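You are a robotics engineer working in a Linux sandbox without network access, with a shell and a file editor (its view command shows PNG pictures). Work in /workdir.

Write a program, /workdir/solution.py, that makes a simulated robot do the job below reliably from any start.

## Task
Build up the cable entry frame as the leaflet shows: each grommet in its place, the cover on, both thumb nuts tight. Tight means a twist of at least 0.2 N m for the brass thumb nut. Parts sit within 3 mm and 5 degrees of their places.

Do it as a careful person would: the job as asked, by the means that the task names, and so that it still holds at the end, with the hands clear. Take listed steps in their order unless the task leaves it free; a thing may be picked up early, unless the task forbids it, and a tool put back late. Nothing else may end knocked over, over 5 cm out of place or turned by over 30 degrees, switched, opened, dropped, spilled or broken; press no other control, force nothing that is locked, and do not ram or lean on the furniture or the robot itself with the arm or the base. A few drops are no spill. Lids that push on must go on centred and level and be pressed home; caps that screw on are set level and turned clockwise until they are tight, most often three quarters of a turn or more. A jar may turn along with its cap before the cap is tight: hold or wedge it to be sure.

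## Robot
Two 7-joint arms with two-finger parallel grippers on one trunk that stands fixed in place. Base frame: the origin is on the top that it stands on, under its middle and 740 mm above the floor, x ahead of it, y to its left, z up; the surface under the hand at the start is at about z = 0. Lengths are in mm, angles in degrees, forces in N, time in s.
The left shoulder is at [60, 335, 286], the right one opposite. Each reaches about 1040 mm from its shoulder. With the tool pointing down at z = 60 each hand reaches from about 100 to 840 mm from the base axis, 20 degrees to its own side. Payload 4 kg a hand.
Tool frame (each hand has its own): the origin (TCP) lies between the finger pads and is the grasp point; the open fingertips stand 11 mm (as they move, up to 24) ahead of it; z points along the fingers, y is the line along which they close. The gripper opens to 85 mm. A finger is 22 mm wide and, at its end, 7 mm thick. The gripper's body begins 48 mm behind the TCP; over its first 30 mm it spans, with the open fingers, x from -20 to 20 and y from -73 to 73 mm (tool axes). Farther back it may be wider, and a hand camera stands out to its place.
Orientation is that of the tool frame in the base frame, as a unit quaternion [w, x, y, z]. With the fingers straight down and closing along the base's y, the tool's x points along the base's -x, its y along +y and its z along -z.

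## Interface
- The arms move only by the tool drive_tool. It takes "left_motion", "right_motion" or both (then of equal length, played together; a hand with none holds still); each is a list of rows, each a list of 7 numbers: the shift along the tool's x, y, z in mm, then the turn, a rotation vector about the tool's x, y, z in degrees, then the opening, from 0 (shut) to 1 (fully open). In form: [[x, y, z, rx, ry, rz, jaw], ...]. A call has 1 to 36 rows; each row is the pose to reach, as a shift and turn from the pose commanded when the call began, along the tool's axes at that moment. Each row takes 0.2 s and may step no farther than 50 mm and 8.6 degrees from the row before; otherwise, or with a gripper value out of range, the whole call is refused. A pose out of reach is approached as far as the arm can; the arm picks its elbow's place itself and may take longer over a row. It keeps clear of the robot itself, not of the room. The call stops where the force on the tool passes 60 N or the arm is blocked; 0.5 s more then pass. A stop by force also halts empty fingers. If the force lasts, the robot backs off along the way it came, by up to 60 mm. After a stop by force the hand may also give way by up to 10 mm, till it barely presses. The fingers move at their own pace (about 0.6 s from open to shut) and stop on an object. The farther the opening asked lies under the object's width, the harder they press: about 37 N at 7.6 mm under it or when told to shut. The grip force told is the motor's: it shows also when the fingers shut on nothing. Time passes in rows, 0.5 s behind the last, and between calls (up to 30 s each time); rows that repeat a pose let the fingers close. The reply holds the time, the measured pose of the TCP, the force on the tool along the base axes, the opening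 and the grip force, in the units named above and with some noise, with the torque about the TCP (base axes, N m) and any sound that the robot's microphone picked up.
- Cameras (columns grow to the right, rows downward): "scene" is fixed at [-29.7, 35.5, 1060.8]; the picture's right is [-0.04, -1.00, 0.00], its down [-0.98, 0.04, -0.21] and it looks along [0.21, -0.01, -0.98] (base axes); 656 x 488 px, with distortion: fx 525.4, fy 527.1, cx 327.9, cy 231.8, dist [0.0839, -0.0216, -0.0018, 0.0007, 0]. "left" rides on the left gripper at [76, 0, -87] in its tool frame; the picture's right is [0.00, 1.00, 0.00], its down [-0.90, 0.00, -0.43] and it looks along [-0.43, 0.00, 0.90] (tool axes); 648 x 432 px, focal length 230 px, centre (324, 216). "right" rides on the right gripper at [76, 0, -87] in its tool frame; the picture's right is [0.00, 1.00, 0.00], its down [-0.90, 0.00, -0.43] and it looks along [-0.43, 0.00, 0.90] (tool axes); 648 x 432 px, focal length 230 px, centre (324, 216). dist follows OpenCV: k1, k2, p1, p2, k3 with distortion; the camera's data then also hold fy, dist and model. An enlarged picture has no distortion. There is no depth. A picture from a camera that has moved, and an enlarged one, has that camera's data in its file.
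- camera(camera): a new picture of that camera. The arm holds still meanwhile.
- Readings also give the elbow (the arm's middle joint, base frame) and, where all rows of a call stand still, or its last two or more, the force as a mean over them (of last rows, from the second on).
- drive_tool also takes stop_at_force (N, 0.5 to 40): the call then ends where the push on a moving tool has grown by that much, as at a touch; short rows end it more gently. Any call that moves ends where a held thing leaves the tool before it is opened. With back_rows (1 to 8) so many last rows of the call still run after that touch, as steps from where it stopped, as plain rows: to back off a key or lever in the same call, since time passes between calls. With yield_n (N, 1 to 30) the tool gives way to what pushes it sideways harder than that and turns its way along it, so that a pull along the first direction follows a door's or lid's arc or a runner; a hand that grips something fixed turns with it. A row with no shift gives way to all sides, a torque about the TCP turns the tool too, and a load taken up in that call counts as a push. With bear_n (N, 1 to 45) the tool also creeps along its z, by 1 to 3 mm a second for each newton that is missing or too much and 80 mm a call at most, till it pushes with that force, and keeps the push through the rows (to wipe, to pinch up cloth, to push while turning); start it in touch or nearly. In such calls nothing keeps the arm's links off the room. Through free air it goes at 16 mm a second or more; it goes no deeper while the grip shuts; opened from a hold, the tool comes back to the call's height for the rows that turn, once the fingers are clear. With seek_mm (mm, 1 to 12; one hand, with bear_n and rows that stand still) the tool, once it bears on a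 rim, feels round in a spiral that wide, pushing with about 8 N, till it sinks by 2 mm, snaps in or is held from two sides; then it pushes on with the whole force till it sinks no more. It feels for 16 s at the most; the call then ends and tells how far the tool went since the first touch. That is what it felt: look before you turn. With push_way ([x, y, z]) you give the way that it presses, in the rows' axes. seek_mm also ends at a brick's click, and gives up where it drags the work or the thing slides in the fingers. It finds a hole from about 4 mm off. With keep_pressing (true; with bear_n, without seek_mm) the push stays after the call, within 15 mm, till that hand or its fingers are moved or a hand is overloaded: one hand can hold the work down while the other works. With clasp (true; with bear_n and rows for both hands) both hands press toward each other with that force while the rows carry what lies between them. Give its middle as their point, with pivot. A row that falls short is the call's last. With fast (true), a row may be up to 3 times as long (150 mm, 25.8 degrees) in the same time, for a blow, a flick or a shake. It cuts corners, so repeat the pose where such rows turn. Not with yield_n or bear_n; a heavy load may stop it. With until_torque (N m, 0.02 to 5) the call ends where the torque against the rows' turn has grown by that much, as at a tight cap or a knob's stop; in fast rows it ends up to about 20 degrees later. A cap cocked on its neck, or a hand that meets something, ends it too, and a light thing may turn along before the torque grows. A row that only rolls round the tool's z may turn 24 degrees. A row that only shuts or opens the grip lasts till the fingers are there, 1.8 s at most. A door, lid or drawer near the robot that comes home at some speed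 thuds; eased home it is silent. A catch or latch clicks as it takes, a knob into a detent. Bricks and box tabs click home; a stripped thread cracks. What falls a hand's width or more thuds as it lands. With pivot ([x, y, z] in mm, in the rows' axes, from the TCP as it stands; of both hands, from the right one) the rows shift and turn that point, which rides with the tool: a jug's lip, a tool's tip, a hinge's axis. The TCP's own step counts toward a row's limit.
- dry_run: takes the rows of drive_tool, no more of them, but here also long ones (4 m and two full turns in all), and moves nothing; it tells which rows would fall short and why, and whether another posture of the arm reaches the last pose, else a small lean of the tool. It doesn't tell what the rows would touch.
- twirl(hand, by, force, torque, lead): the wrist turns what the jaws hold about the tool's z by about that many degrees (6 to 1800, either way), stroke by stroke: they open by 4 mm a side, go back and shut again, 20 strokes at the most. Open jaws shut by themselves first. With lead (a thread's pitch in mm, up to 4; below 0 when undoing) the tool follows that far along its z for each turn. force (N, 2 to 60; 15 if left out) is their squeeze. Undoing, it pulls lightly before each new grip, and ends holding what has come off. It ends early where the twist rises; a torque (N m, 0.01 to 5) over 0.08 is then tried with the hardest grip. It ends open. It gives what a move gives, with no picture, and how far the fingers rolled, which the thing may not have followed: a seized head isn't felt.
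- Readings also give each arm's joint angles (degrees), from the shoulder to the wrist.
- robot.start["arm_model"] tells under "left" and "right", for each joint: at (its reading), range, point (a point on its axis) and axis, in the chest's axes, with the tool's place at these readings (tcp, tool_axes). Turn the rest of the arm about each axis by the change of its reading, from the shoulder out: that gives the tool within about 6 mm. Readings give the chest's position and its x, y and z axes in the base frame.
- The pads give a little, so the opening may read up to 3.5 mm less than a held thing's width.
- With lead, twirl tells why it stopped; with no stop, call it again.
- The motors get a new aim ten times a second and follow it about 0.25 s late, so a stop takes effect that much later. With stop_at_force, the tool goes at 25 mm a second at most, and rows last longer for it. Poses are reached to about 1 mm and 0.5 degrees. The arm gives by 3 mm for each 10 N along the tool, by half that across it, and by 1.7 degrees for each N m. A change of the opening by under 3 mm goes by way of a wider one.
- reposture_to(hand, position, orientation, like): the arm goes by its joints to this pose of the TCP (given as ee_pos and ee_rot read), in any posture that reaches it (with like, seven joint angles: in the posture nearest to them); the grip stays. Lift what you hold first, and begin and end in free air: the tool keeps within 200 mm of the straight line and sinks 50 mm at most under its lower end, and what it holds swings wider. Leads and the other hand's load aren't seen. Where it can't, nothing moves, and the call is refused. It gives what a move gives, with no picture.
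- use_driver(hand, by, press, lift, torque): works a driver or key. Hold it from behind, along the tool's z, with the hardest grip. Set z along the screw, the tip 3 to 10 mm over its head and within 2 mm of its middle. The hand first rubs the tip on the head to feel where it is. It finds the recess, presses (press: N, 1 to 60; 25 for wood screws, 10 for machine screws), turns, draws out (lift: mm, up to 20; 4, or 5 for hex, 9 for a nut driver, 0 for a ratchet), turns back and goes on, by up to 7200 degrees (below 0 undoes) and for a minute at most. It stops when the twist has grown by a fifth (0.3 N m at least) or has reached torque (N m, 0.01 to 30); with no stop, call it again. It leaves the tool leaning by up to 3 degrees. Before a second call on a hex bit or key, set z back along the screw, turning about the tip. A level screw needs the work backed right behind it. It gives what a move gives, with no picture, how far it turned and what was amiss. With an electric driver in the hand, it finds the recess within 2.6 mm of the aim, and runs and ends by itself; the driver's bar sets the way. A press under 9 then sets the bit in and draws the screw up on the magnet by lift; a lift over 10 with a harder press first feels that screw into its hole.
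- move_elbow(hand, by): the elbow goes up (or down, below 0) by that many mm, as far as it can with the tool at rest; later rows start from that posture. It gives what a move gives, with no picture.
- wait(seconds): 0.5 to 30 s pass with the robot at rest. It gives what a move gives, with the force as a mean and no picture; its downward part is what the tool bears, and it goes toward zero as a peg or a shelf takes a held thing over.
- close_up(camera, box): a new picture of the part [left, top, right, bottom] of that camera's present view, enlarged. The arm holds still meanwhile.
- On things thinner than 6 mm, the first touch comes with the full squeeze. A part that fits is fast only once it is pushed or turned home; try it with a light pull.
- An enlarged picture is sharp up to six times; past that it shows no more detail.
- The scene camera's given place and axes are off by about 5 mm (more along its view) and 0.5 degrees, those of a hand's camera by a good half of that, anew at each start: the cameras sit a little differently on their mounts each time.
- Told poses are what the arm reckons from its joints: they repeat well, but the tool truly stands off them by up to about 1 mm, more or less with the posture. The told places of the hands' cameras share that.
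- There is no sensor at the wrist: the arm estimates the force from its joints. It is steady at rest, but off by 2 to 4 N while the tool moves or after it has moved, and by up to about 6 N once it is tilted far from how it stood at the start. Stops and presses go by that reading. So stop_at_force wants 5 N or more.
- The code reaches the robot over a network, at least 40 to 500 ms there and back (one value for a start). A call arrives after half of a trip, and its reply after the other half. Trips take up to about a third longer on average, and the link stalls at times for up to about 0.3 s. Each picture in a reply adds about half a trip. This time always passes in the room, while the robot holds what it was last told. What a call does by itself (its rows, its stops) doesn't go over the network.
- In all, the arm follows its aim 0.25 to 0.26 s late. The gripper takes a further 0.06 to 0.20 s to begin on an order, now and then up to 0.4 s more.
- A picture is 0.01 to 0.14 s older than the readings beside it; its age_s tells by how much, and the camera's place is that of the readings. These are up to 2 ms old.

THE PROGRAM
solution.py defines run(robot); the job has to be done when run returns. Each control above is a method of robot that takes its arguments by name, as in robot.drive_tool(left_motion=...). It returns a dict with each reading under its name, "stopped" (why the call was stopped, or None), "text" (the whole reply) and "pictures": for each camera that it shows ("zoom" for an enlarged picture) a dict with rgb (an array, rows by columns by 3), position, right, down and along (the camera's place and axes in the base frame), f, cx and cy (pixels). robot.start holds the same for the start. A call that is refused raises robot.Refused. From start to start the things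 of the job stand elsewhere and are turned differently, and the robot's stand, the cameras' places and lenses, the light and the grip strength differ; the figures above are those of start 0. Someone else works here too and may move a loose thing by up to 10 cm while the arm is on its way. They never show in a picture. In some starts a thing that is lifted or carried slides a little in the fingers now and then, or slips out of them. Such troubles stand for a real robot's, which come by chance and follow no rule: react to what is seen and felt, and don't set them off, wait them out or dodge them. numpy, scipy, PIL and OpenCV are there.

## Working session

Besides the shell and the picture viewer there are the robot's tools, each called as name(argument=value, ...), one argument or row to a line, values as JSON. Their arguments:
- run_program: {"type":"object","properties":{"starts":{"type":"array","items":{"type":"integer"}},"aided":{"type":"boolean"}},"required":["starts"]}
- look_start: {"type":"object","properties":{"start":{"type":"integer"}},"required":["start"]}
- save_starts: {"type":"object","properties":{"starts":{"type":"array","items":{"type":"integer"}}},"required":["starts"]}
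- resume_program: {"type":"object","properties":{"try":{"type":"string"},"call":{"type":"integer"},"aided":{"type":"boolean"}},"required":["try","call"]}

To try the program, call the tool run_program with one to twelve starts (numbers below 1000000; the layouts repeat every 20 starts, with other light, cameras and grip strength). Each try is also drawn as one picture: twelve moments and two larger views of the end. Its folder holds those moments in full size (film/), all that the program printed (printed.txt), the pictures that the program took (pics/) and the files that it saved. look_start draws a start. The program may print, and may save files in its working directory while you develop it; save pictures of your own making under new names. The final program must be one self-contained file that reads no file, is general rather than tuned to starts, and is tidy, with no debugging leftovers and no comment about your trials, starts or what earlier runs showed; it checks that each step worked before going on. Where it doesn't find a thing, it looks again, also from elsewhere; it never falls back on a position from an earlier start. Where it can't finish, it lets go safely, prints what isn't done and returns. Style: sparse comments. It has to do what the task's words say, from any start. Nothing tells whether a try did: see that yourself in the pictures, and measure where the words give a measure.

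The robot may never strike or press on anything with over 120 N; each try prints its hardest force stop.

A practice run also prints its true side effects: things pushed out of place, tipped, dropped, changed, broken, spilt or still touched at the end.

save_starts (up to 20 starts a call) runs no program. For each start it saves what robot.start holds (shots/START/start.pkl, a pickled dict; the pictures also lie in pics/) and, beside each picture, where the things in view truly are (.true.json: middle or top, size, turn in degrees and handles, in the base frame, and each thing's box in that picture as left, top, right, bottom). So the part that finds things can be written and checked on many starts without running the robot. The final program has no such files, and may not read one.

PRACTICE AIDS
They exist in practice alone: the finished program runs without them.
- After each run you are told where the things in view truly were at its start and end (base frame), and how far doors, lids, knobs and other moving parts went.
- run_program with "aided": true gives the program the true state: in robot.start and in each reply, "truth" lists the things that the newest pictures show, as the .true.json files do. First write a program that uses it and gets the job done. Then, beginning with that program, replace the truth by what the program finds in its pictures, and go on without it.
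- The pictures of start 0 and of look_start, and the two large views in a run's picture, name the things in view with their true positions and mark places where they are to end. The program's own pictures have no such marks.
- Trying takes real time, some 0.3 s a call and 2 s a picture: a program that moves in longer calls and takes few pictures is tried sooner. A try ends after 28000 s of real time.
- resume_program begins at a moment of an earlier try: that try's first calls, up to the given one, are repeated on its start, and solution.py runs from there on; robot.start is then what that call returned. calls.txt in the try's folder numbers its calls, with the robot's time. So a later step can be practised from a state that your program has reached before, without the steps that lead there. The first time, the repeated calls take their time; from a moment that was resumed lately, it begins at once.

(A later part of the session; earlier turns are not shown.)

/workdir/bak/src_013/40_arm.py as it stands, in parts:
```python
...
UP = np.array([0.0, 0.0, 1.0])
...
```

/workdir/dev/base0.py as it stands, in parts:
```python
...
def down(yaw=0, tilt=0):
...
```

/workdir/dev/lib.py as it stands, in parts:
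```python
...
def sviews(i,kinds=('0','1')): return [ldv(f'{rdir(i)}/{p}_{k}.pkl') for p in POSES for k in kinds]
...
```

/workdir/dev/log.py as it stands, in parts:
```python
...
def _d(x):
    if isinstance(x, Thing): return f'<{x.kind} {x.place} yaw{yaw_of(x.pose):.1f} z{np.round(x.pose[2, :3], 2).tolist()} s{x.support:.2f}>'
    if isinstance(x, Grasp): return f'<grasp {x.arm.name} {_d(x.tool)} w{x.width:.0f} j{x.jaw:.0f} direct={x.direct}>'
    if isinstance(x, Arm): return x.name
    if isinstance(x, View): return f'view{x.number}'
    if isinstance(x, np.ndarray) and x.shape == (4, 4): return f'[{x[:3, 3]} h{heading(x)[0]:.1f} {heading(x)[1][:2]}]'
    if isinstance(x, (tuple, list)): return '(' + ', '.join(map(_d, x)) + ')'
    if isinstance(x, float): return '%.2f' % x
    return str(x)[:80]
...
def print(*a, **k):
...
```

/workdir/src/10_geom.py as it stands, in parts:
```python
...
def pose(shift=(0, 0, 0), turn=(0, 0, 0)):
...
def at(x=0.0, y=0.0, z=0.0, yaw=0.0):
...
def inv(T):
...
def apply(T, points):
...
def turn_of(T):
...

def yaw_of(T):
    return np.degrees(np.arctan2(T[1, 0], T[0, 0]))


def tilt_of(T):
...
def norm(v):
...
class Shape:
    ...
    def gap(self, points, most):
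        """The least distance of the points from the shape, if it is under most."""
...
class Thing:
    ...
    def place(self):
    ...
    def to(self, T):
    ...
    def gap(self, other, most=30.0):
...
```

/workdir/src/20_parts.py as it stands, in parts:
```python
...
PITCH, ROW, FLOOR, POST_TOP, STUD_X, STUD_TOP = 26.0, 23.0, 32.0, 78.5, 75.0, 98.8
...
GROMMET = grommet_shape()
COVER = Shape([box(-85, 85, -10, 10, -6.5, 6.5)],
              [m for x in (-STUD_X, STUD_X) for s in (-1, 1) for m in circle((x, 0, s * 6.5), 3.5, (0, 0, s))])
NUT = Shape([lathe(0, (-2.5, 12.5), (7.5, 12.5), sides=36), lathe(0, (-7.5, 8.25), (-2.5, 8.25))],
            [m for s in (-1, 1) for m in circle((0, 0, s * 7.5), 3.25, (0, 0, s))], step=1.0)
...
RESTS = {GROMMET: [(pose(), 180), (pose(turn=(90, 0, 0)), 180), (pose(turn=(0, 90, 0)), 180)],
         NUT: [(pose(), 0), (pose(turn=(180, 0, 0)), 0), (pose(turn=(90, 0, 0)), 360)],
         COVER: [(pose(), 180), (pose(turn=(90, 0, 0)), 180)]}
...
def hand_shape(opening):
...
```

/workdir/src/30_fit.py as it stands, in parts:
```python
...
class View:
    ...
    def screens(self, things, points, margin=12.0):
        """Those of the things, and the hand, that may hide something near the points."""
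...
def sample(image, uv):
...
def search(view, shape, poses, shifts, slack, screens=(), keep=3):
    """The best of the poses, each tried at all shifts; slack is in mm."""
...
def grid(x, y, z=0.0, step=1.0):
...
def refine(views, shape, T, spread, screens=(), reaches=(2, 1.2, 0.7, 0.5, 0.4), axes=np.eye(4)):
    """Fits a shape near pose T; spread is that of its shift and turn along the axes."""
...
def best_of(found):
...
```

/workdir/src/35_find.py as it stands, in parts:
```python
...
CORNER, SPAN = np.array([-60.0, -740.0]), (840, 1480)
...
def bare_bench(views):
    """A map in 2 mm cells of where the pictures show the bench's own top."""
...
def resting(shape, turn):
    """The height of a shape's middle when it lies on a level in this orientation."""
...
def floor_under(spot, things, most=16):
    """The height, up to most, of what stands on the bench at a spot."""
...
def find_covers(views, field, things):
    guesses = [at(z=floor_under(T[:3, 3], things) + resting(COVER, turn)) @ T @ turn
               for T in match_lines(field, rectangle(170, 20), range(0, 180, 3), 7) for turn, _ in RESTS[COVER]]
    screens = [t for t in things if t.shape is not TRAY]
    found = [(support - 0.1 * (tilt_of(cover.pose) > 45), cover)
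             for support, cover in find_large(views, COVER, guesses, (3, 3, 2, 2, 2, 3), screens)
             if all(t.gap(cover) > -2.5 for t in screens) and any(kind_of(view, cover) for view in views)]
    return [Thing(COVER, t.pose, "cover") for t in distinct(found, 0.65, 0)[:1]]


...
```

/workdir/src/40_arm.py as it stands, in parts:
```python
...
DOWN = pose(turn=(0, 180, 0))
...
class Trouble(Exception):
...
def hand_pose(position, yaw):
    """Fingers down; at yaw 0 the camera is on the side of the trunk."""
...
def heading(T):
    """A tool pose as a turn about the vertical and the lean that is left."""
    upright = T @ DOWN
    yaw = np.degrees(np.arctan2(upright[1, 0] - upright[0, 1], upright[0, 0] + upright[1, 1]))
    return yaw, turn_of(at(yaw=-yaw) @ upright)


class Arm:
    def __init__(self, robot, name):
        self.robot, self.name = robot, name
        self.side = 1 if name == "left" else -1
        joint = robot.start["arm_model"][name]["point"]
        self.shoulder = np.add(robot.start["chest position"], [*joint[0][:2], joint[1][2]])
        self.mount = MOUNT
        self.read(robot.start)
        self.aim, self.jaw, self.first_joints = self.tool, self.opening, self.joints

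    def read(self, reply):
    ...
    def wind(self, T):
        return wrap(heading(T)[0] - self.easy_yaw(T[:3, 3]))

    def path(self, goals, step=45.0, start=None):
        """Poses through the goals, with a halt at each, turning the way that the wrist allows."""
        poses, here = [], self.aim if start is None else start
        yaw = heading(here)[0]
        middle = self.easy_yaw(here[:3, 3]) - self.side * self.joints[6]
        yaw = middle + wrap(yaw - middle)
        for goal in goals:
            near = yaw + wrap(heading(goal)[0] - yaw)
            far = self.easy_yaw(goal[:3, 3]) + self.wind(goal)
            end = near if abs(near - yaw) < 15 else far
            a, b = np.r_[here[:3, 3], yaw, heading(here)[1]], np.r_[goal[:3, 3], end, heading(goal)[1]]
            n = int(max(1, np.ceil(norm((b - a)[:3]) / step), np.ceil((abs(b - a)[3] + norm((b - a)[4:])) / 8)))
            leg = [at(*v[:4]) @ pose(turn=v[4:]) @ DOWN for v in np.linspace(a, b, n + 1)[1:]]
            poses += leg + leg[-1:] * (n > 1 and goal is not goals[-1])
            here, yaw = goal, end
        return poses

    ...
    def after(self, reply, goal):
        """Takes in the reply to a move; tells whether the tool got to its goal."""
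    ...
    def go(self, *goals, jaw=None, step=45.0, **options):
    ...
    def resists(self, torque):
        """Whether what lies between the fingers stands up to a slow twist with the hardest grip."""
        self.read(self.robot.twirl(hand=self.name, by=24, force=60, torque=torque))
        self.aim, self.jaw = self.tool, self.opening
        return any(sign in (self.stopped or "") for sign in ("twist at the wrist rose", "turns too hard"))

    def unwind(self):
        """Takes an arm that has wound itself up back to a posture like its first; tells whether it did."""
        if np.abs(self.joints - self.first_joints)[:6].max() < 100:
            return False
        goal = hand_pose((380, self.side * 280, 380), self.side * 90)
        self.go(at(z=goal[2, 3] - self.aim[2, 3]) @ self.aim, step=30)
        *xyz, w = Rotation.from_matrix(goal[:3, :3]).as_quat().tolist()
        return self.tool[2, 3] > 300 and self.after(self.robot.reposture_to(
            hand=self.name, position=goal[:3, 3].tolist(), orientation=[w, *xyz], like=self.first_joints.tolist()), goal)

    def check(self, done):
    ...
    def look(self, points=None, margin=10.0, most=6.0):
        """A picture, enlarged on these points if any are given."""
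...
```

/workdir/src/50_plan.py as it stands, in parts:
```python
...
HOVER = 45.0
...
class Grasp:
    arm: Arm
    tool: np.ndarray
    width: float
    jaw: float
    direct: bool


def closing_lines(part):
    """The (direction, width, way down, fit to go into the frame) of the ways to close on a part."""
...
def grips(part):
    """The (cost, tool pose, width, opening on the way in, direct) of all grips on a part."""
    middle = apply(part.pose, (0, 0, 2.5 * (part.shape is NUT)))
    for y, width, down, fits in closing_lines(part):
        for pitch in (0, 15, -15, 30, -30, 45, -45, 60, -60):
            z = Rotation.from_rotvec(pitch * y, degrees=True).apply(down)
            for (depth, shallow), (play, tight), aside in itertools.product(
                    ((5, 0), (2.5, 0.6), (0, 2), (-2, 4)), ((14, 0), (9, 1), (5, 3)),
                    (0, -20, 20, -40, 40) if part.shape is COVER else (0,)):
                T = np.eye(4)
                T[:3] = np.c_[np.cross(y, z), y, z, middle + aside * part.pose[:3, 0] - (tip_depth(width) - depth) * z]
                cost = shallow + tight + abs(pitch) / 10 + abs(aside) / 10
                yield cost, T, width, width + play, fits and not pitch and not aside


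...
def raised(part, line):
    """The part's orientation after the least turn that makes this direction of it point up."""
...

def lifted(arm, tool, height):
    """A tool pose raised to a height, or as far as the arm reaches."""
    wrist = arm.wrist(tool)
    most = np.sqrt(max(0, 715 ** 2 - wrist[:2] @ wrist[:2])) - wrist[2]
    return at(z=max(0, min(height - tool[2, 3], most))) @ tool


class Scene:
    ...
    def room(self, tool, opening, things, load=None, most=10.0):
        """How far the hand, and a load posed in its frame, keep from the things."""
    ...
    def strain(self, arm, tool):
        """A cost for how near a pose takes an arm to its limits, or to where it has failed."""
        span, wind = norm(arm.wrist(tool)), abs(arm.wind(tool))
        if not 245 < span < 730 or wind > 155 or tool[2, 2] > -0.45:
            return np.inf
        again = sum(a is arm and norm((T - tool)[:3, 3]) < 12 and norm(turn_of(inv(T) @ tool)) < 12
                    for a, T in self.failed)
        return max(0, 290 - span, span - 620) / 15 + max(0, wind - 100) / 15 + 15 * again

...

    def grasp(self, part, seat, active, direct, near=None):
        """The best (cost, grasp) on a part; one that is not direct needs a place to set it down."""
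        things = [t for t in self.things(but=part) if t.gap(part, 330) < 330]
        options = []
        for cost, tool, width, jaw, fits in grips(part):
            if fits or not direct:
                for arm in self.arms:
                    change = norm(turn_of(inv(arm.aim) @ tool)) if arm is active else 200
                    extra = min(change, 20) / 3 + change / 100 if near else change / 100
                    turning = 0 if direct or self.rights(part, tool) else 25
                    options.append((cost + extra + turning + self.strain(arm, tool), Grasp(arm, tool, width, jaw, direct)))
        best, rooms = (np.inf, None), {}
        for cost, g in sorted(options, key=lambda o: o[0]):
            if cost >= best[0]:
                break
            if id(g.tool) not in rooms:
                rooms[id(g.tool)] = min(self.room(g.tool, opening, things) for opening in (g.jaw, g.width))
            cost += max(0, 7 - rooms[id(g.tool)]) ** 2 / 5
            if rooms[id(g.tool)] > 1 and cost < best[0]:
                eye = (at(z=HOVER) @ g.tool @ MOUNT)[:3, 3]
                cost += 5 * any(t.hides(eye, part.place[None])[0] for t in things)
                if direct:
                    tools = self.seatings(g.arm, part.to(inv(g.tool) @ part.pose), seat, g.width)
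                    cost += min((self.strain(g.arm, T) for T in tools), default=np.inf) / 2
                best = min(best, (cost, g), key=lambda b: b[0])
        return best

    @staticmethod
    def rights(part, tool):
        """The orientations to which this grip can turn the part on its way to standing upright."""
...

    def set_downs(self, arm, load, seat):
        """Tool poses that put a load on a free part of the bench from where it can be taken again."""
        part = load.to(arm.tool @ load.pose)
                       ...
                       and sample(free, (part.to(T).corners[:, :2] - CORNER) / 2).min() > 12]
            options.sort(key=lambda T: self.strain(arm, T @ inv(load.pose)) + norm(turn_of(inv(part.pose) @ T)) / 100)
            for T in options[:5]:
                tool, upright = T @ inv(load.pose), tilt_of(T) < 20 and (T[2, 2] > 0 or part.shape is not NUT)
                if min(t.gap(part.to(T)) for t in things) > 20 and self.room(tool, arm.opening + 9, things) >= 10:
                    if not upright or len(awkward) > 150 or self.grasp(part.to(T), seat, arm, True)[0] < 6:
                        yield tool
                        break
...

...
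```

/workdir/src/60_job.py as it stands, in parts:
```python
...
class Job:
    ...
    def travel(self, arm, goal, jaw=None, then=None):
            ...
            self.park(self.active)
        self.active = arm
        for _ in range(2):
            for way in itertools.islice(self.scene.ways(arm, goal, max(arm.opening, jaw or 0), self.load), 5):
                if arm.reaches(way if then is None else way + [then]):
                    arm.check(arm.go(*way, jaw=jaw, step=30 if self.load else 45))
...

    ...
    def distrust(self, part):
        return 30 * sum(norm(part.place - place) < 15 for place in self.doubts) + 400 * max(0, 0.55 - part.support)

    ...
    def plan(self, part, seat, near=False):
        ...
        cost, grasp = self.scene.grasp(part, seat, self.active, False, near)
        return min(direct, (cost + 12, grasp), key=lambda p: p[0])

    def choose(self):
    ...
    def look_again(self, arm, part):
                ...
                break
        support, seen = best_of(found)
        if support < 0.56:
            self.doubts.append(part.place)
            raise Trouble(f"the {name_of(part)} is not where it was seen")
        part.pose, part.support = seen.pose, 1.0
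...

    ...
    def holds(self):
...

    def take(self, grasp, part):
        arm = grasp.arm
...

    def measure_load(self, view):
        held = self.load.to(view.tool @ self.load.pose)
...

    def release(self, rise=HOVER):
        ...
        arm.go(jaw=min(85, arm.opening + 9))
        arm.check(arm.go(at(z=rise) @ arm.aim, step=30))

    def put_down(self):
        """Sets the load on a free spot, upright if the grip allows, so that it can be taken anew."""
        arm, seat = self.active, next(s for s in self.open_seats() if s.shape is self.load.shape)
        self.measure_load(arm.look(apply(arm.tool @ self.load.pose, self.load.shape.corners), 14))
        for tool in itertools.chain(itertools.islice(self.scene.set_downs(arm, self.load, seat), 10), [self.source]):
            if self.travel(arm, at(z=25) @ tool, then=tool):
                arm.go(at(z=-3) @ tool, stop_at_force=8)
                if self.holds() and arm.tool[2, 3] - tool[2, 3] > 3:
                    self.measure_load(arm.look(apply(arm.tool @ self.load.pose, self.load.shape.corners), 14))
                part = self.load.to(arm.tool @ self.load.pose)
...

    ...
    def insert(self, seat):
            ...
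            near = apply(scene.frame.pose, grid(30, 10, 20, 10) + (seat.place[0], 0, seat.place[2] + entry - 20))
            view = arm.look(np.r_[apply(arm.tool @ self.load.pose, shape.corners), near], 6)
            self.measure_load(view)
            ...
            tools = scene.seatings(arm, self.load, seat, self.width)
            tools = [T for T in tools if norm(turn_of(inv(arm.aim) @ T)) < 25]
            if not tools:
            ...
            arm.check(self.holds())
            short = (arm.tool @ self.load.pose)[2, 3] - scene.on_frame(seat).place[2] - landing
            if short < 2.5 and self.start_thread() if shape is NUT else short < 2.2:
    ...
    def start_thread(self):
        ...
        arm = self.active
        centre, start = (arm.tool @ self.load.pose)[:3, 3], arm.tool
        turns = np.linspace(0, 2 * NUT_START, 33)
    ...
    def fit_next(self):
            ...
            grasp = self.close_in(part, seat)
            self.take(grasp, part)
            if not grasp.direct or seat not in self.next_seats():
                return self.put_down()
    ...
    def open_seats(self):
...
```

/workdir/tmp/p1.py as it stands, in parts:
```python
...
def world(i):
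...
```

```bash
cd /workdir && grep "349.1 .*= survey" -A14 runs/017_start56/log.txt | cut -c1-110; W=200 tmp/L 017_start56 604 605 a | head
```

```text
 349.1    76   = survey < [210.1 -10.1   0.2] yaw-90.0 z[-0.0, 0.0, 1.0] s1.00>
      < [517.2 -54.8  -0. ] yaw-92.6 z[-0.0, -0.0, 1.0] s1.00>
      < [623.1   0.    0. ] yaw0.0 z[0.0, 0.0, 1.0] s1.00>
      < [210.1 226.1  -0.2] yaw90.1 z[0.0, -0.0, 1.0] s1.00>
      < [ 210.4 -244.8   -0.3] yaw89.9 z[-0.0, -0.0, 1.0] s1.00>
      <cover [379.1 151.9   5.3] yaw90.7 z[0.01, -0.04, 1.0] s1.00>
      <nut [325.8 -82.2   7.3] yaw0.0 z[0.02, -0.01, 1.0] s1.00>
      <nut [ 360.5 -208.3    6.9] yaw0.2 z[0.0, 0.01, 1.0] s0.81>
      <blue [246.3 282.8  15.4] yaw145.1 z[-0.01, -0.01, 1.0] s0.79>
      <black [116.1  32.6  11.7] yaw154.9 z[-0.0, 0.0, 1.0] s0.78>
      <red [ 203.5 -394.7   11.8] yaw0.3 z[0.01, -0.01, 1.0] s0.65>
      <grey [380.4 -19.7  11.1] yaw65.4 z[-0.01, -0.1, 0.99] s0.59>
      <grey [268.1 288.4  22.7] yaw0.8 z[-0.03, -0.04, 1.0] s0.58>
      <grey [ 159.  -317.3   13.9] yaw89.2 z[0.1, 1.0, 0.01] s0.42>
 349.1    76 > search_frame ()
 604.6 150 = follow right 3 [[209.9 15.5 127.9] h-89.7 [0.2 0.7]] err[ 0. -1.2 -3.7] F[1.9, 0.5, -0.8] Tz-0.12 o28.7 g0.0 q[46, 26, -27, 115, 17, 42, 7] 
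 604.6 150 look 56 right f887
 604.6 150 = over_seat 0.90 h 0.84 <red [209.9 15.7 66.3] yaw-89.9 z[-0.0, 0.0, 1.0] s1.00>
 604.6 151 = plan (inf, None)
 604.6 151 PRINT Looking again: there is no room to take: blue grommet
 604.6 151 > clear_hand ()
 604.6 151 > release (65.00)
```

```bash
cd /workdir && python - <<'E'
def sub(p,*pairs):
    s=open(p).read()
    for a,b in pairs:
        assert s.count(a)==1,(p,a,s.count(a)); s=s.replace(a,b)
    open(p,'w').write(s)
sub('src/50_plan.py',
('''    direct: bool

''','''    direct: bool = False
    pull: np.ndarray = None

'''),
('''def lifted(arm''','''def topples(T):
    return 20 < tilt_of(T) < 70


def lowest_point(tool, opening):
    corners = apply(tool, hand_shape(round(opening)).corners)
    return corners[corners[:, 2] < corners[:, 2].min() + 0.3].mean(axis=0)


def lifted(arm'''),
('''    @staticmethod
    def rights''','''    def drag(self, part):
        """The best (cost, grasp) by which shut fingertips on a part's top can pull it into the open."""
        things, best = self.things(but=part), (np.inf, None)
        top = part.place + resting(part.shape, part.pose) * UP
        for way in range(0, 360, 30):
            pull = 50 * at(yaw=way)[:3, 0]
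            gaps = [min(t.gap(part.to(pose(k * pull + 2 * UP) @ part.pose)) for t in things) for k in (0.2, 0.6, 1)]
            if min(gaps) < -1 or not sample(self.bench.astype(np.uint8), ((top + 1.5 * pull)[:2] - CORNER) / 2):
                continue
            for arm, lean, yaw in itertools.product(self.arms, (0, 15, 30), range(0, 360, 90)):
                tool = at(yaw=way) @ pose(turn=(0, lean, 0)) @ at(yaw=yaw) @ DOWN
                tool[:3, 3] = top - lowest_point(tool, 0)
                stops = [pose(k * pull) @ tool for k in (0, 0.5, 1)]
                cost = 70 - gaps[-1] / 2 + lean / 10 + max(self.strain(arm, T) for T in stops)
                if cost < best[0] and min(self.room(T, 0, things) for T in stops) > 2:
                    best = cost, Grasp(arm, tool, 0, 0, pull=pull)
        return best

    @staticmethod
    def rights'''),
('''                if min(t.gap(part.to(T)) for t in things) > 20 and self.room(tool, arm.opening + 9, things) >= 10:
                    if not upright or len(awkward) > 150 or self.grasp(part.to(T), seat, arm, True)[0] < 6:
''','''                tool[2, 3] += np.clip(3 - lowest_point(tool, arm.opening + 9)[2], 0, 10)
                if min(t.gap(part.to(T)) for t in things) > 20 and self.room(tool, arm.opening + 9, things) >= 10:
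                    if topples(T) or len(awkward) > 60 or self.grasp(part.to(T), seat, arm, upright)[0] < 14 - 8 * upright:
'''))
sub('src/40_arm.py',
('''        self.aim, self.jaw, self.first_joints = self.tool, self.opening, self.joints
''','''        self.aim, self.jaw = self.tool, self.opening
        self.home, self.home_joints = at(z=50) @ self.tool, self.joints
'''),
('''        if np.abs(self.joints - self.first_joints)[:6].max() < 100:
            return False
        goal = hand_pose((380, self.side * 280, 380), self.side * 90)
        self.go(at(z=goal[2, 3] - self.aim[2, 3]) @ self.aim, step=30)
        *xyz, w = Rotation.from_matrix(goal[:3, :3]).as_quat().tolist()
        return self.tool[2, 3] > 300 and self.after(self.robot.reposture_to(
            hand=self.name, position=goal[:3, 3].tolist(), orientation=[w, *xyz], like=self.first_joints.tolist()), goal)
''','''        if not self.flipped() and np.abs(self.joints - self.home_joints)[:6].max() < 100:
            return False
        self.go(at(z=self.home[2, 3] - self.aim[2, 3]) @ self.aim, step=30)
        *xyz, w = Rotation.from_matrix(self.home[:3, :3]).as_quat().tolist()
        goal = dict(position=self.home[:3, 3].tolist(), orientation=[w, *xyz], like=self.home_joints.tolist())
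        return self.tool[2, 3] > 230 and self.after(self.robot.reposture_to(hand=self.name, **goal), self.home)
'''),
('''    def unwind(self):''','''    def flipped(self):
        return self.joints[5] * self.home_joints[5] < 0

    def unwind(self):'''))
sub('src/60_job.py',
('''        self.active = arm
        for _ in range(2):''','''        self.active = arm
        if arm.flipped() and not self.load:
            arm.unwind()
        for _ in range(2):'''),
('''        return 30 * sum(norm(part.place - place) < 15 for place in self.doubts) + 400 * max(0, 0.55 - part.support)''',
'''        doubts = sum(part.kind == kind and norm(part.place - place) < 15 for kind, place in self.doubts)
        return 30 * doubts + 400 * max(0, 0.55 - part.support)'''),
('''        return min(direct, (cost + 12, grasp), key=lambda p: p[0])
''','''        best = min(direct, (cost + 12, grasp), key=lambda p: p[0])
        return best if best[1] or part.place[2] > FLOOR else self.scene.drag(part)
'''),
('''        support, seen = best_of(found)
        if support < 0.56:
            self.doubts.append(part.place)
''','''        if best_of(found)[0] < 0.8:
            starts = search(view, part.shape, [part.pose], grid(6, 6, 9), 0.8, view.screens(others, part.corners))
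            found += [refine([view], part.shape, T, (3, 3, 2, 4, 4, 8), others) for T in starts]
        support, seen = best_of(found)
        if support < 0.56:
            self.doubts.append((part.kind, part.place))
'''),
('''        self.doubts.append(part.place)
        raise Trouble(f"no hand''','''        self.doubts.append((part.kind, part.place))
        raise Trouble(f"no hand'''),
('''    def measure_load(self, view):''','''    def drag_out(self, grasp):
        arm = grasp.arm
        arm.check(arm.go(at(z=15) @ grasp.tool, jaw=0))
        arm.go(at(z=-4) @ grasp.tool, stop_at_force=6)
        arm.go(pose(grasp.pull) @ arm.aim, step=3, bear_n=8, push_way=(-arm.aim[2, :3]).tolist())
        arm.check(arm.go(at(z=HOVER) @ arm.tool))
        self.unsure = True

    def measure_load(self, view):'''),
('''        arm.check(arm.go(at(z=rise) @ arm.aim, step=30))

''','''        back = arm.aim @ at(z=-15)
        arm.check(arm.go(back, at(z=rise - 15) @ back, step=30))

'''),
('''                    self.measure_load(arm.look(apply(arm.tool @ self.load.pose, self.load.shape.corners), 14))
                part = self.load.to(arm.tool @ self.load.pose)
                if self.holds() and part.corners[:, 2].min() > 4:
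                    continue
                self.scene.loose.append(part)
''','''                    self.measure_load(arm.look(self.held().corners, 14))
                    if self.held().corners[:, 2].min() > 4:
                        continue
                self.scene.loose.append(self.held())
                self.unsure |= topples(self.held().pose)
'''),
('''        self.measure_load(arm.look(apply(arm.tool @ self.load.pose, self.load.shape.corners), 14))
''','''        self.measure_load(arm.look(self.held().corners, 14))
'''),
('''    def take(self, grasp, part):''','''    def held(self):
        return self.load.to(self.active.tool @ self.load.pose)

    def take(self, grasp, part):'''),
('''np.r_[apply(arm.tool @ self.load.pose, shape.corners), near]''','''np.r_[self.held().corners, near]'''),
('''(arm.tool @ self.load.pose)[2, 3] - scene''','''self.held().place[2] - scene'''),
('''centre, start = (arm.tool @ self.load.pose)[:3, 3], arm.tool''','''centre, start = self.held().place, arm.tool'''),
('''            self.take(grasp, part)
''','''            if grasp.pull is not None:
                return self.drag_out(grasp)
            self.take(grasp, part)
'''))
sub('src/35_find.py',
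('''    guesses = [at(z=floor_under(T[:3, 3], things) + resting(COVER, turn)) @ T @ turn
               for T in match_lines(field, rectangle(170, 20), range(0, 180, 3), 7) for turn, _ in RESTS[COVER]]
''','''    guesses = [at(z=floor_under(T[:3, 3], things) + resting(COVER, turn)) @ T @ at(y=aside) @ turn
               for k, T in enumerate(match_lines(field, rectangle(170, 20), range(0, 180, 3), 7))
               for aside in ((0, -4, 4) if k < 3 else (0,)) for turn, _ in RESTS[COVER]]
'''))
E
cat > tmp/p2.py <<'E'
exec(open('tmp/p1.py').read().split("\nif __name__")[0])
def settle(shape,T):
    k=np.abs(T[2,:3]).argmax() if shape is not NUT else None
    if shape is COVER: k=2 if tilt_of(T)<57 else 1
    if k is None: return T
    R=raised(Thing(shape,T),np.eye(3)[k]*np.sign(T[2,k])); R[:3,3]=T[0,3],T[1,3],resting(shape,R); return R
for seed in range(int(sys.argv[1]),int(sys.argv[2])):
    rng=np.random.default_rng(seed); i=seed%20
    job=world(i); sc=job.scene; sc.bench=bare_bench(sviews(i)); job.active=job.arms[0]
    for a in job.arms: a.aim=a.tool=hand_pose((300,a.side*450,330),a.side*90)
    shape=[GROMMET,GROMMET,NUT,COVER][rng.integers(4)]
    n={GROMMET:rng.integers(10),COVER:10,NUT:11}[shape]
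    for k in range(n+1):
        seat=job.open_seats()[0]; c=[p for p in sc.loose if p.kind==seat.kind]; part=c[rng.integers(len(c))]; sc.loose.remove(part)
        if k<n: sc.fitted.append(seat)
    while True:
        turn=RESTS[shape][rng.integers(len(RESTS[shape]))][0]; near=rng.random()<.6
        xy=sc.frame.place[:2]+rng.uniform(-1,1,2)*((45,120) if near else (160,330))
        T=at(*xy,0,rng.uniform(0,360) if shape is not COVER or not near else 90+rng.normal()*3)@turn; T[2,3]=floor_under(T[:3,3],sc.things())+resting(shape,turn)
        part=part.to(T)
        if T[2,3]<22 and min(t.gap(part) for t in sc.things())>-.3 and xy[0]>100: break
    sc.loose.append(part); out=[f'{seed} {part.kind} rel{(part.place-sc.frame.place).round()} up{part.pose[2,:3].round()}']; t0=time.process_time()
    for it in range(6):
        c,g=job.plan(part,seat)
        if g is None: out.append('NOGRASP!!'); break
        arm=g.arm; job.active=arm; arm.aim=arm.tool=at(z=45)@g.tool; arm.opening=g.width
        if g.direct: out.append('ok %.0f'%c); break
        sc.loose.remove(part)
        if g.pull is not None:
            T=pose(g.pull)@part.pose; T[2,3]=resting(shape,T); out.append(f'drag{g.pull.round()} tilt{tilt_of(g.tool):.0f}')
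        else:
            load=part.to(inv(g.tool)@part.pose); tool=next(sc.set_downs(arm,load,seat),None)
            if tool is None: out.append('NOSPOT!!'); break
            T=tool@load.pose; out.append(f'w{g.width:.0f} c{c:.0f} t{tilt_of(g.tool):.0f}>{tilt_of(tool):.0f} drop{part.to(T).corners[:,2].min():.0f}'); T=settle(shape,T); arm.aim=arm.tool=at(z=45)@tool
        part=part.to(T); sc.loose.append(part)
    else: out.append('LOOP!!')
    print('; '.join(out),'| %.0fs'%(time.process_time()-t0),flush=True)
E
export OMP_NUM_THREADS=1 OPENBLAS_NUM_THREADS=1; timeout 560 python tmp/p2.py 0 60 > tmp/o0 2>&1 & timeout 560 python tmp/p2.py 60 120 > tmp/o1 2>&1; wait; cat tmp/o0 tmp/o1 | wc -l; cat tmp/o0 tmp/o1 | grep '!!\|drag\|cover\|Error\|line\|c[3-9][0-9]\|[0-9][0-9]s' | sed 's/  */ /g'| cut -c1-170
```

```text
22
0 cover rel[ 101. -328. 10.] up[0. 1. 0.]; w13 c16 t15>49 drop10; ok 2 | 1s
1 green rel[-63. -31. 10.] up[0. 1. 0.]; w25 c40 t0>0 drop-0; w25 c24 t45>45 drop-0; ok 2 | 1s
2 cover rel[-28. -37. 17.] up[0. 1. 0.]; drag[-50. 0. 0.] tilt15; w13 c13 t0>48 drop8; ok 2 | 2s
3 cover rel[ 21. 110. 17.] up[0. 1. 0.]; w13 c14 t0>48 drop8; ok 2 | 1s
60 grey rel[33. 48. 17.] up[0. 1. 0.]; w23 c40 t15>15 drop0; w25 c18 t45>45 drop0; ok 1 | 1s
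63 green rel[-29. -32. 17.] up[0. 1. 0.]; w25 c43 t30>30 drop0; w25 c17 t45>45 drop0; ok 1 | 1s
64 nut rel[ 31. -62. 20.] up[0. 1. 0.]; drag[50. 0. 0.] tilt0; w25 c39 t0>0 drop0; w25 c19 t45>45 drop2; ok 1 | 1s
66 cover rel[ 31. -95. 17.] up[0. 1. 0.]; w13 c18 t0>48 drop8; ok 0 | 1s
67 cover rel[ -89. -322. 6.] up[0. 0. 1.]; w20 c22 t0>0 drop1; ok 0 | 1s
69 green rel[29. 11. 20.] up[-1. 0. 0.]; w20 c46 t30>30 drop-0; w20 c17 t45>45 drop0; ok 0 | 1s
70 nut rel[-25. 74. 20.] up[0. 1. 0.]; NOGRASP!! | 1s
71 cover rel[ 28. -30. 14.] up[0. 0. 1.]; drag[50. 0. 0.] tilt30; ok 10 | 2s
72 cover rel[ 130. -100. 10.] up[0. 1. 0.]; w13 c12 t0>48 drop8; ok 1 | 1s
73 cover rel[-123. -212. 10.] up[0. 1. 0.]; w13 c12 t0>48 drop8; ok 1 | 1s
```

```bash
cd /workdir && export OMP_NUM_THREADS=1 OPENBLAS_NUM_THREADS=1; tail -2 tmp/o0 tmp/o1; for s in 4 74; do timeout -s INT 25 python tmp/p2.py $s $((s+1)) 2>&1 | grep -v "^    " | head -8 ; done
```

```text
Traceback (most recent call last):
  File "/workdir/tmp/p2.py", line 32, in <module>
  File "/workdir/src/50_plan.py", line 197, in set_downs
  File "/workdir/src/50_plan.py", line 137, in grasp
  File "/workdir/src/50_plan.py", line 111, in strain
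  File "/workdir/src/40_arm.py", line 53, in wind
  File "/workdir/src/40_arm.py", line 22, in heading
  File "/workdir/src/10_geom.py", line 27, in turn_of
74 blue rel[  5. 305.  10.] up[0. 1. 0.]; w25 c19 t45>45 drop-0; ok 1 | 0stail: option used in invalid context -- 2
```

```bash
cd /workdir && cat > dev/sub.py <<'E'
def sub(p,*pairs):
    s=open(p).read()
    for a,b in pairs:
        assert s.count(a)==1,(p,a,s.count(a)); s=s.replace(a,b)
    open(p,'w').write(s)
E
grep -n "turn_of" src/*.py | cut -c1-170; python - <<'E'
exec(open('dev/sub.py').read())
sub('src/10_geom.py',('''def yaw_of(T):''','''def angle_between(A, B):
    return np.degrees(np.arccos(min(1.0, max(-1.0, ((A[:3, :3] * B[:3, :3]).sum() - 1) / 2))))


def yaw_of(T):'''))
sub('src/40_arm.py',('''    """A tool pose as a turn about the vertical and the lean that is left."""
    upright = T @ DOWN
    yaw = np.degrees(np.arctan2(upright[1, 0] - upright[0, 1], upright[0, 0] + upright[1, 1]))
    return yaw, turn_of(at(yaw=-yaw) @ upright)
''','''    """The share of a tool's orientation that is a turn about the vertical."""
    return np.degrees(np.arctan2(-T[1, 0] - T[0, 1], T[1, 1] - T[0, 0]))


def lean_of(T):
    return turn_of(at(yaw=-heading(T)) @ T @ DOWN)
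'''),('heading(T)[0] -','heading(T) -'),('yaw = heading(here)[0]','yaw = heading(here)'),('heading(goal)[0]','heading(goal)'),('heading(here)[1]','lean_of(here)'),('heading(goal)[1]','lean_of(goal)'))
sub('src/50_plan.py',('norm(turn_of(inv(T) @ tool)) < 12','angle_between(T, tool) < 12'),('norm(turn_of(inv(arm.aim) @ tool))','angle_between(arm.aim, tool)'),('norm(turn_of(inv(part.pose) @ T))','angle_between(part.pose, T)'),
('''    def grasp(self, part, seat, active, direct, near=None):
        """The best (cost, grasp) on a part; one that is not direct needs a place to set it down."""''','''    def grasp(self, part, seat, active, direct, near=False, most=np.inf):
        """The best (cost, grasp) on a part, if under most; one that is not direct needs a place to set it down."""'''),
('''            if fits or not direct:
                for arm in self.arms:''','''            if (fits or not direct) and cost < most:
                cost += 0 if direct or self.rights(part, tool) else 25
                for arm in self.arms:'''),
('''                    turning = 0 if direct or self.rights(part, tool) else 25
                    options.append((cost + extra + turning + self.strain''','''                    options.append((cost + extra + self.strain'''),
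('best, rooms = (np.inf, None), {}','best, rooms = (most, None), {}'),
('self.grasp(part.to(T), seat, arm, upright)[0] < 14 - 8 * upright:','self.grasp(part.to(T), seat, arm, upright, most=14 - 8 * upright)[1]:'))
sub('src/60_job.py',('norm(turn_of(inv(arm.aim) @ T)) < 25','angle_between(arm.aim, T) < 25'))
sub('dev/log.py',('h{heading(x)[0]:.1f} {heading(x)[1][:2]}','h{heading(x):.1f} {lean_of(x)[:2]}'))
sub('tmp/p2.py',("    for it in range(6):","    if len(sys.argv)>3: print(out)\n    for it in range(6):"),("            load=part.to(inv(g.tool)","            if len(sys.argv)>3: print(c,g.width,tilt_of(g.tool),len(sc.rights(part,g.tool)),flush=True)\n            load=part.to(inv(g.tool)"))
E
export OMP_NUM_THREADS=1 OPENBLAS_NUM_THREADS=1; timeout 200 python tmp/p2.py 4 5 v
```

```text
src/10_geom.py:26:def turn_of(T):
src/40_arm.py:22:    return yaw, turn_of(at(yaw=-yaw) @ upright)
src/40_arm.py:85:            turn = turn_of(step)
src/40_arm.py:95:        error = max(norm(off[:3, 3]), 2 * norm(turn_of(off)))
src/40_arm.py:96:        self.aim = self.tool if self.stopped or error > 2 else goal @ pose(0.4 * off[:3, 3], 0.4 * turn_of(off))
src/40_arm.py:116:            if not there or (norm(off[:2, 3]) < within and norm(turn_of(off)) < within):
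src/50_plan.py:114:        again = sum(a is arm and norm((T - tool)[:3, 3]) < 12 and norm(turn_of(inv(T) @ tool)) < 12
src/50_plan.py:134:                    change = norm(turn_of(inv(arm.aim) @ tool)) if arm is active else 200
src/50_plan.py:192:            options.sort(key=lambda T: self.strain(arm, T @ inv(load.pose)) + norm(turn_of(inv(part.pose) @ T)) / 100)
src/60_job.py:224:            if seen and arm is self.active and norm(off[:3, 3]) < 12 and norm(turn_of(off)) < 20:
src/60_job.py:319:            tools = [T for T in tools if norm(turn_of(inv(arm.aim) @ T)) < 25]
['4 nut rel[ 27. -78.  15.] up[ 0.  0. -1.]']
44.96184852771433 25.0 15.000000000000043 0
37.758068665187025 25.0 1.2074182697257333e-06 0
37.650000000000006 25.0 1.2074182697257333e-06 0
37.60000001707547 25.0 1.2074182697257333e-06 0
37.650000000000006 25.0 1.4787793334710982e-06 0
```

```bash
cd /workdir && python - <<'E'
exec(open('dev/sub.py').read())
sub('src/50_plan.py',('''    for y, width, down, fits in closing_lines(part):
''','''    low = max(0, 10 - middle[2] + part.corners[:, 2].min())
    for y, width, down, fits in closing_lines(part):
'''),
('''            for (depth, shallow)''','''            x = np.cross(y, z)
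            # A leaning pad meets a low part with its lower corner.
            centre = middle + 1.5 * low * x[2] * x
            for (depth, shallow)'''),
('np.c_[np.cross(y, z), y, z, middle + aside','np.c_[x, y, z, centre + aside'))
E
export OMP_NUM_THREADS=1 OPENBLAS_NUM_THREADS=1; timeout 500 python tmp/p2.py 0 100 > tmp/o0 2>&1 & timeout 500 python tmp/p2.py 100 200 > tmp/o1 2>&1; wait; cat tmp/o0 tmp/o1 | wc -l; cat tmp/o0 tmp/o1 | grep '!!\|Error\|line\|nut.*-1.\]\|[0-9][0-9]s\|w.*w.*w.*w' | sed 's/  */ /g'| cut -c1-170
```

```text
200
4 nut rel[ 27. -78. 15.] up[ 0. 0. -1.]; w25 c49 t30>30 drop0; w25 c19 t45>45 drop0; w25 c17 t45>45 drop2; ok 2 | 6s
8 nut rel[-23. -58. 20.] up[0. 1. 0.]; NOGRASP!! | 1s
12 nut rel[-159. 27. 8.] up[ 0. 0. -1.]; w25 c20 t45>45 drop-0; w25 c17 t45>45 drop2; ok 1 | 2s
13 cover rel[ 29. -22. 17.] up[0. 1. 0.]; NOGRASP!! | 2s
19 nut rel[90. 26. 8.] up[ 0. 0. -1.]; w25 c19 t45>45 drop-0; w25 c18 t45>45 drop2; ok 1 | 1s
20 cover rel[-33. 49. 14.] up[0. 0. 1.]; NOGRASP!! | 2s
22 cover rel[-35. 49. 10.] up[0. 1. 0.]; NOGRASP!! | 1s
29 cover rel[26. 28. 17.] up[0. 1. 0.]; NOGRASP!! | 2s
41 nut rel[-110. -147. 8.] up[ 0. 0. -1.]; w25 c19 t45>45 drop0; w25 c19 t45>45 drop2; ok 2 | 2s
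43 nut rel[ 23. -57. 15.] up[ 0. 0. -1.]; w25 c49 t30>30 drop-0; w25 c19 t45>45 drop-0; w25 c18 t45>45 drop2; ok 1 | 6s
44 nut rel[-108. -107. 8.] up[ 0. 0. -1.]; w25 c19 t45>45 drop-0; w25 c20 t45>45 drop-0; ok 1 | 1s
50 cover rel[-23. -12. 17.] up[0. 1. 0.]; NOGRASP!! | 2s
53 cover rel[ 28. -30. 14.] up[0. 0. 1.]; NOGRASP!! | 2s
56 grey rel[-25. 26. 18.] up[0. 0. 1.]; NOGRASP!! | 1s
70 nut rel[-25. 74. 20.] up[0. 1. 0.]; NOGRASP!! | 1s
78 nut rel[ 112. -166. 8.] up[ 0. 0. -1.]; w25 c24 t45>45 drop-0; w25 c19 t45>45 drop-0; ok 1 | 2s
80 cover rel[-25. 33. 17.] up[0. 1. 0.]; NOGRASP!! | 2s
83 nut rel[ 12. -172. 12.] up[ 0. 0. -1.]; w25 c24 t45>45 drop0; w25 c17 t45>45 drop2; ok 1 | 2s
86 cover rel[-32. -54. 17.] up[0. 1. 0.]; drag[ 0. 50. 0.] tilt0; NOGRASP!! | 3s
88 nut rel[-29. -45. 15.] up[ 0. 0. -1.]; w25 c27 t60>30 drop-0; w25 c19 t45>45 drop2; ok 1 | 3s
89 cover rel[ 26. -17. 17.] up[0. 1. 0.]; NOGRASP!! | 2s
91 nut rel[-69. 259. 18.] up[ 0. 0. -1.]; w25 c17 t45>45 drop3; w25 c17 t45>45 drop2; ok 1 | 1s
96 cover rel[24. -4. 14.] up[0. 0. 1.]; NOGRASP!! | 2s
104 nut rel[ 75. -57. 8.] up[ 0. 0. -1.]; w25 c19 t45>45 drop0; w25 c17 t45>45 drop2; ok 2 | 1s
129 nut rel[131. -94. 8.] up[ 0. 0. -1.]; w25 c19 t45>45 drop0; w25 c24 t60>30 drop0; ok 1 | 1s
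133 nut rel[ 81. 125. 8.] up[ 0. 0. -1.]; w25 c19 t45>45 drop-0; w25 c17 t45>45 drop2; ok 1 | 1s
140 nut rel[-128. 138. 8.] up[ 0. 0. -1.]; w25 c19 t45>45 drop0; w25 c20 t60>30 drop0; ok 4 | 2s
146 cover rel[ 29. -35. 14.] up[0. 0. 1.]; NOGRASP!! | 2s
162 nut rel[-23. -69. 20.] up[0. 1. 0.]; NOGRASP!! | 1s
181 nut rel[ 24. -10. 20.] up[0. 1. 0.]; NOGRASP!! | 1s
190 green rel[-90. 269. 12.] up[0. 0. 1.]; NOGRASP!! | 0s
```

```bash
cd /workdir && cat > tmp/p3.py <<'E'
src=open('tmp/p2.py').read()
src=src.replace("range(int(sys.argv[1]),int(sys.argv[2]))","map(int,sys.argv[1:])").replace("len(sys.argv)>3","False").replace("if g is None: out.append('NOGRASP!!'); break","if g is None: why(sc,part); out.append('NOGRASP!!'); break")
def why(self,part):
    things=self.things(but=part); top = part.place + resting(part.shape, part.pose) * UP; o=[]
    for way in range(0, 360, 30):
        pull = 50 * at(yaw=way)[:3, 0]
        gaps = [min(t.gap(part.to(pose(k * pull + 2 * UP) @ part.pose)) for t in things) for k in (0.2, 0.6, 1)]
        if gaps[0]<-1: continue
        b=sample(self.bench.astype(np.uint8), ((top + 1.5 * pull)[:2] - CORNER) / 2); best=[]
        for arm, lean, yaw in itertools.product(self.arms, (0, 15, 30,45), range(0, 360, 90)):
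            tool = at(yaw=way) @ pose(turn=(0, lean, 0)) @ at(yaw=yaw) @ DOWN
            tool[:3, 3] = top - lowest_point(tool, 0)
            stops = [pose(k * pull) @ tool for k in (0, 0.5, 1)]
            if np.isfinite(max(self.strain(arm, T) for T in stops)): best.append((round(float(min(self.room(T, 0, things) for T in stops)),1),lean))
        o.append(f'{way}:g{np.round(gaps).astype(int).tolist()} b{b} r{max(best,default=0)}')
    print('   ',self.frame.place[:2],' '.join(o))
exec(src)
E
python tmp/p3.py 8 13 20 22 29 50 53 56 70 86 96 146 181 190 | cut -c1-260
```

```text
    [310.  40.] 90:g[1, 1, 1] b1 r(-0.9, 30) 120:g[2, 2, 5] b1 r(-0.9, 30) 150:g[2, 5, 21] b1 r(-0.3, 30) 180:g[2, 8, 27] b1 r(-1.2, 0) 210:g[2, 5, 21] b1 r(-0.4, 30) 240:g[2, 2, 5] b1 r(-0.6, 15) 270:g[1, 0, -1] b1 r(-1.8, 0)
8 nut rel[-23. -58.  20.] up[0. 1. 0.]; NOGRASP!! | 2s
    [310.  90.] 0:g[1, -4, 1] b1 r(3.7, 30) 30:g[2, -4, -4] b1 r(2.1, 30) 60:g[2, -3, -4] b1 r(3.6, 30) 90:g[2, 2, 2] b1 r(1.5, 0) 120:g[0, -4, -7] b0 r(-5.0, 15) 240:g[1, -3, -5] b0 r(-6.9, 0) 270:g[2, 2, 2] b1 r(1.5, 0) 300:g[2, -4, -4] b1 r(3.4, 30) 330:g[2
13 cover rel[ 29. -22.  17.] up[0. 1. 0.]; NOGRASP!! | 3s
    [310.  90.] 90:g[2, -1, -1] b1 r(5.3, 0) 120:g[2, -1, 0] b1 r(-1.0, 15) 150:g[2, 1, 0] b1 r(-1.4, 0) 180:g[2, 9, 16] b0 r(9.4, 45) 210:g[2, 4, 20] b1 r(-2.1, 15) 240:g[2, 2, 3] b0 r(4.1, 30) 270:g[0, -2, 2] b1 r(5.3, 0)
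20 cover rel[-33.  49.  14.] up[0. 0. 1.]; NOGRASP!! | 3s
    [310.  90.] 
22 cover rel[-35.  49.  10.] up[0. 1. 0.]; NOGRASP!! | 1s
    [260.  40.] 0:g[2, 8, 28] b1 r(1.5, 30) 30:g[2, 4, 11] b1 r(-0.3, 15) 60:g[2, 2, 0] b1 r(1.6, 30) 90:g[2, 2, -1] b0 r(-1.1, 0) 270:g[2, -1, -2] b1 r(-1.1, 0) 300:g[2, 2, 3] b1 r(1.3, 30) 330:g[2, 4, 21] b1 r(-0.3, 15)
29 cover rel[26. 28. 17.] up[0. 1. 0.]; NOGRASP!! | 3s
    [260.  90.] 90:g[2, -1, -1] b1 r(-3.4, 30) 120:g[2, 2, 4] b1 r(-0.7, 15) 150:g[2, 5, 22] b1 r(-1.0, 0) 180:g[2, 9, 29] b1 r(-0.1, 15) 210:g[2, 5, 10] b1 r(-1.1, 0) 240:g[2, 2, 0] b1 r(-0.3, 45) 270:g[2, 2, -1] b0 r(-3.1, 30)
50 cover rel[-23. -12.  17.] up[0. 1. 0.]; NOGRASP!! | 2s
    [310.  90.] 0:g[-1, -4, -4] b1 r(2.3, 30) 30:g[1, -4, -4] b1 r(1.0, 30) 60:g[2, -4, -4] b1 r(2.2, 45) 90:g[2, 1, 0] b1 r(0.1, 0) 120:g[-1, -5, -6] b0 r(-5.0, 0) 240:g[-1, -6, -7] b1 r(-7.3, 0) 270:g[2, 2, -1] b0 r(0.1, 0) 300:g[2, -4, -4] b1 r(1.9, 45) 330
53 cover rel[ 28. -30.  14.] up[0. 0. 1.]; NOGRASP!! | 3s
    [210. -10.] 90:g[2, 2, -1] b0 r(-1.2, 0) 120:g[2, 2, 4] b1 r(0.7, 30) 150:g[2, 5, 22] b1 r(-1.7, 0) 180:g[2, 9, 29] b1 r(-0.7, 0) 210:g[2, 5, 22] b1 r(-1.8, 0) 240:g[2, 2, 4] b1 r(0.7, 30) 270:g[2, 2, 2] b1 r(-0.7, 0)
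56 grey rel[-25.  26.  18.] up[0. 0. 1.]; NOGRASP!! | 1s
    [260.  90.] 120:g[2, 2, 7] b1 r(-2.0, 0) 150:g[2, 6, 20] b1 r(-2.6, 15) 180:g[2, 10, 29] b1 r(2.0, 45) 210:g[2, 6, 22] b1 r(-2.0, 0) 240:g[2, 2, 6] b0 r(0.1, 45) 270:g[2, 2, 2] b1 r(-0.4, 0)
70 nut rel[-25.  74.  20.] up[0. 1. 0.]; NOGRASP!! | 1s
    [260.  40.] 
86 cover rel[-32. -54.  17.] up[0. 1. 0.]; drag[ 0. 50.  0.] tilt0; NOGRASP!! | 2s
    [210. -10.] 0:g[2, 6, 15] b1 r(-0.5, 30) 30:g[2, 2, 19] b1 r(-0.3, 30) 60:g[0, 2, 2] b1 r(-0.3, 30) 270:g[0, 0, 0] b1 r(-3.1, 0) 300:g[2, 2, 2] b1 r(-0.3, 30) 330:g[2, 2, 19] b1 r(-0.3, 30)
96 cover rel[24. -4. 14.] up[0. 0. 1.]; NOGRASP!! | 2s
    [260.  40.] 0:g[2, -5, -5] b1 r(3.9, 30) 30:g[2, -1, 9] b0 r(2.9, 30) 60:g[2, 2, 10] b1 r(3.5, 45) 90:g[2, 2, 2] b1 r(1.9, 0) 120:g[-1, -7, -7] b0 r(-5.0, 0) 240:g[-1, -6, -6] b0 r(-7.9, 0) 270:g[2, 2, 2] b1 r(1.9, 0) 300:g[2, -2, -4] b1 r(3.3, 45) 330:g[2
146 cover rel[ 29. -35.  14.] up[0. 0. 1.]; NOGRASP!! | 3s
    [ 310. -110.] 0:g[2, 7, -5] b1 r(-0.4, 30) 30:g[2, 2, -3] b1 r(-0.4, 0) 60:g[2, 2, 7] b1 r(-0.0, 45) 90:g[2, 2, 2] b1 r(-1.5, 0) 270:g[2, 2, 2] b1 r(-1.1, 0) 300:g[2, 2, 7] b1 r(-0.2, 30) 330:g[2, 8, 13] b1 r(-0.2, 0)
181 nut rel[ 24. -10.  20.] up[0. 1. 0.]; NOGRASP!! | 2s
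    [260.  90.] 90:g[3, 3, 3] b1 r(10.0, 45) 120:g[7, 14, 21] b1 r0 150:g[10, 22, 24] b1 r(-34.6, 0) 180:g[10, 17, 2] b1 r(-51.4, 0) 210:g[9, 16, 2] b1 r(-49.4, 0) 240:g[6, 13, 19] b1 r(-33.6, 0) 270:g[3, 3, 3] b1 r(-2.1, 45)
190 green rel[-90. 269.  12.] up[0. 0. 1.]; NOGRASP!! | 0s
```

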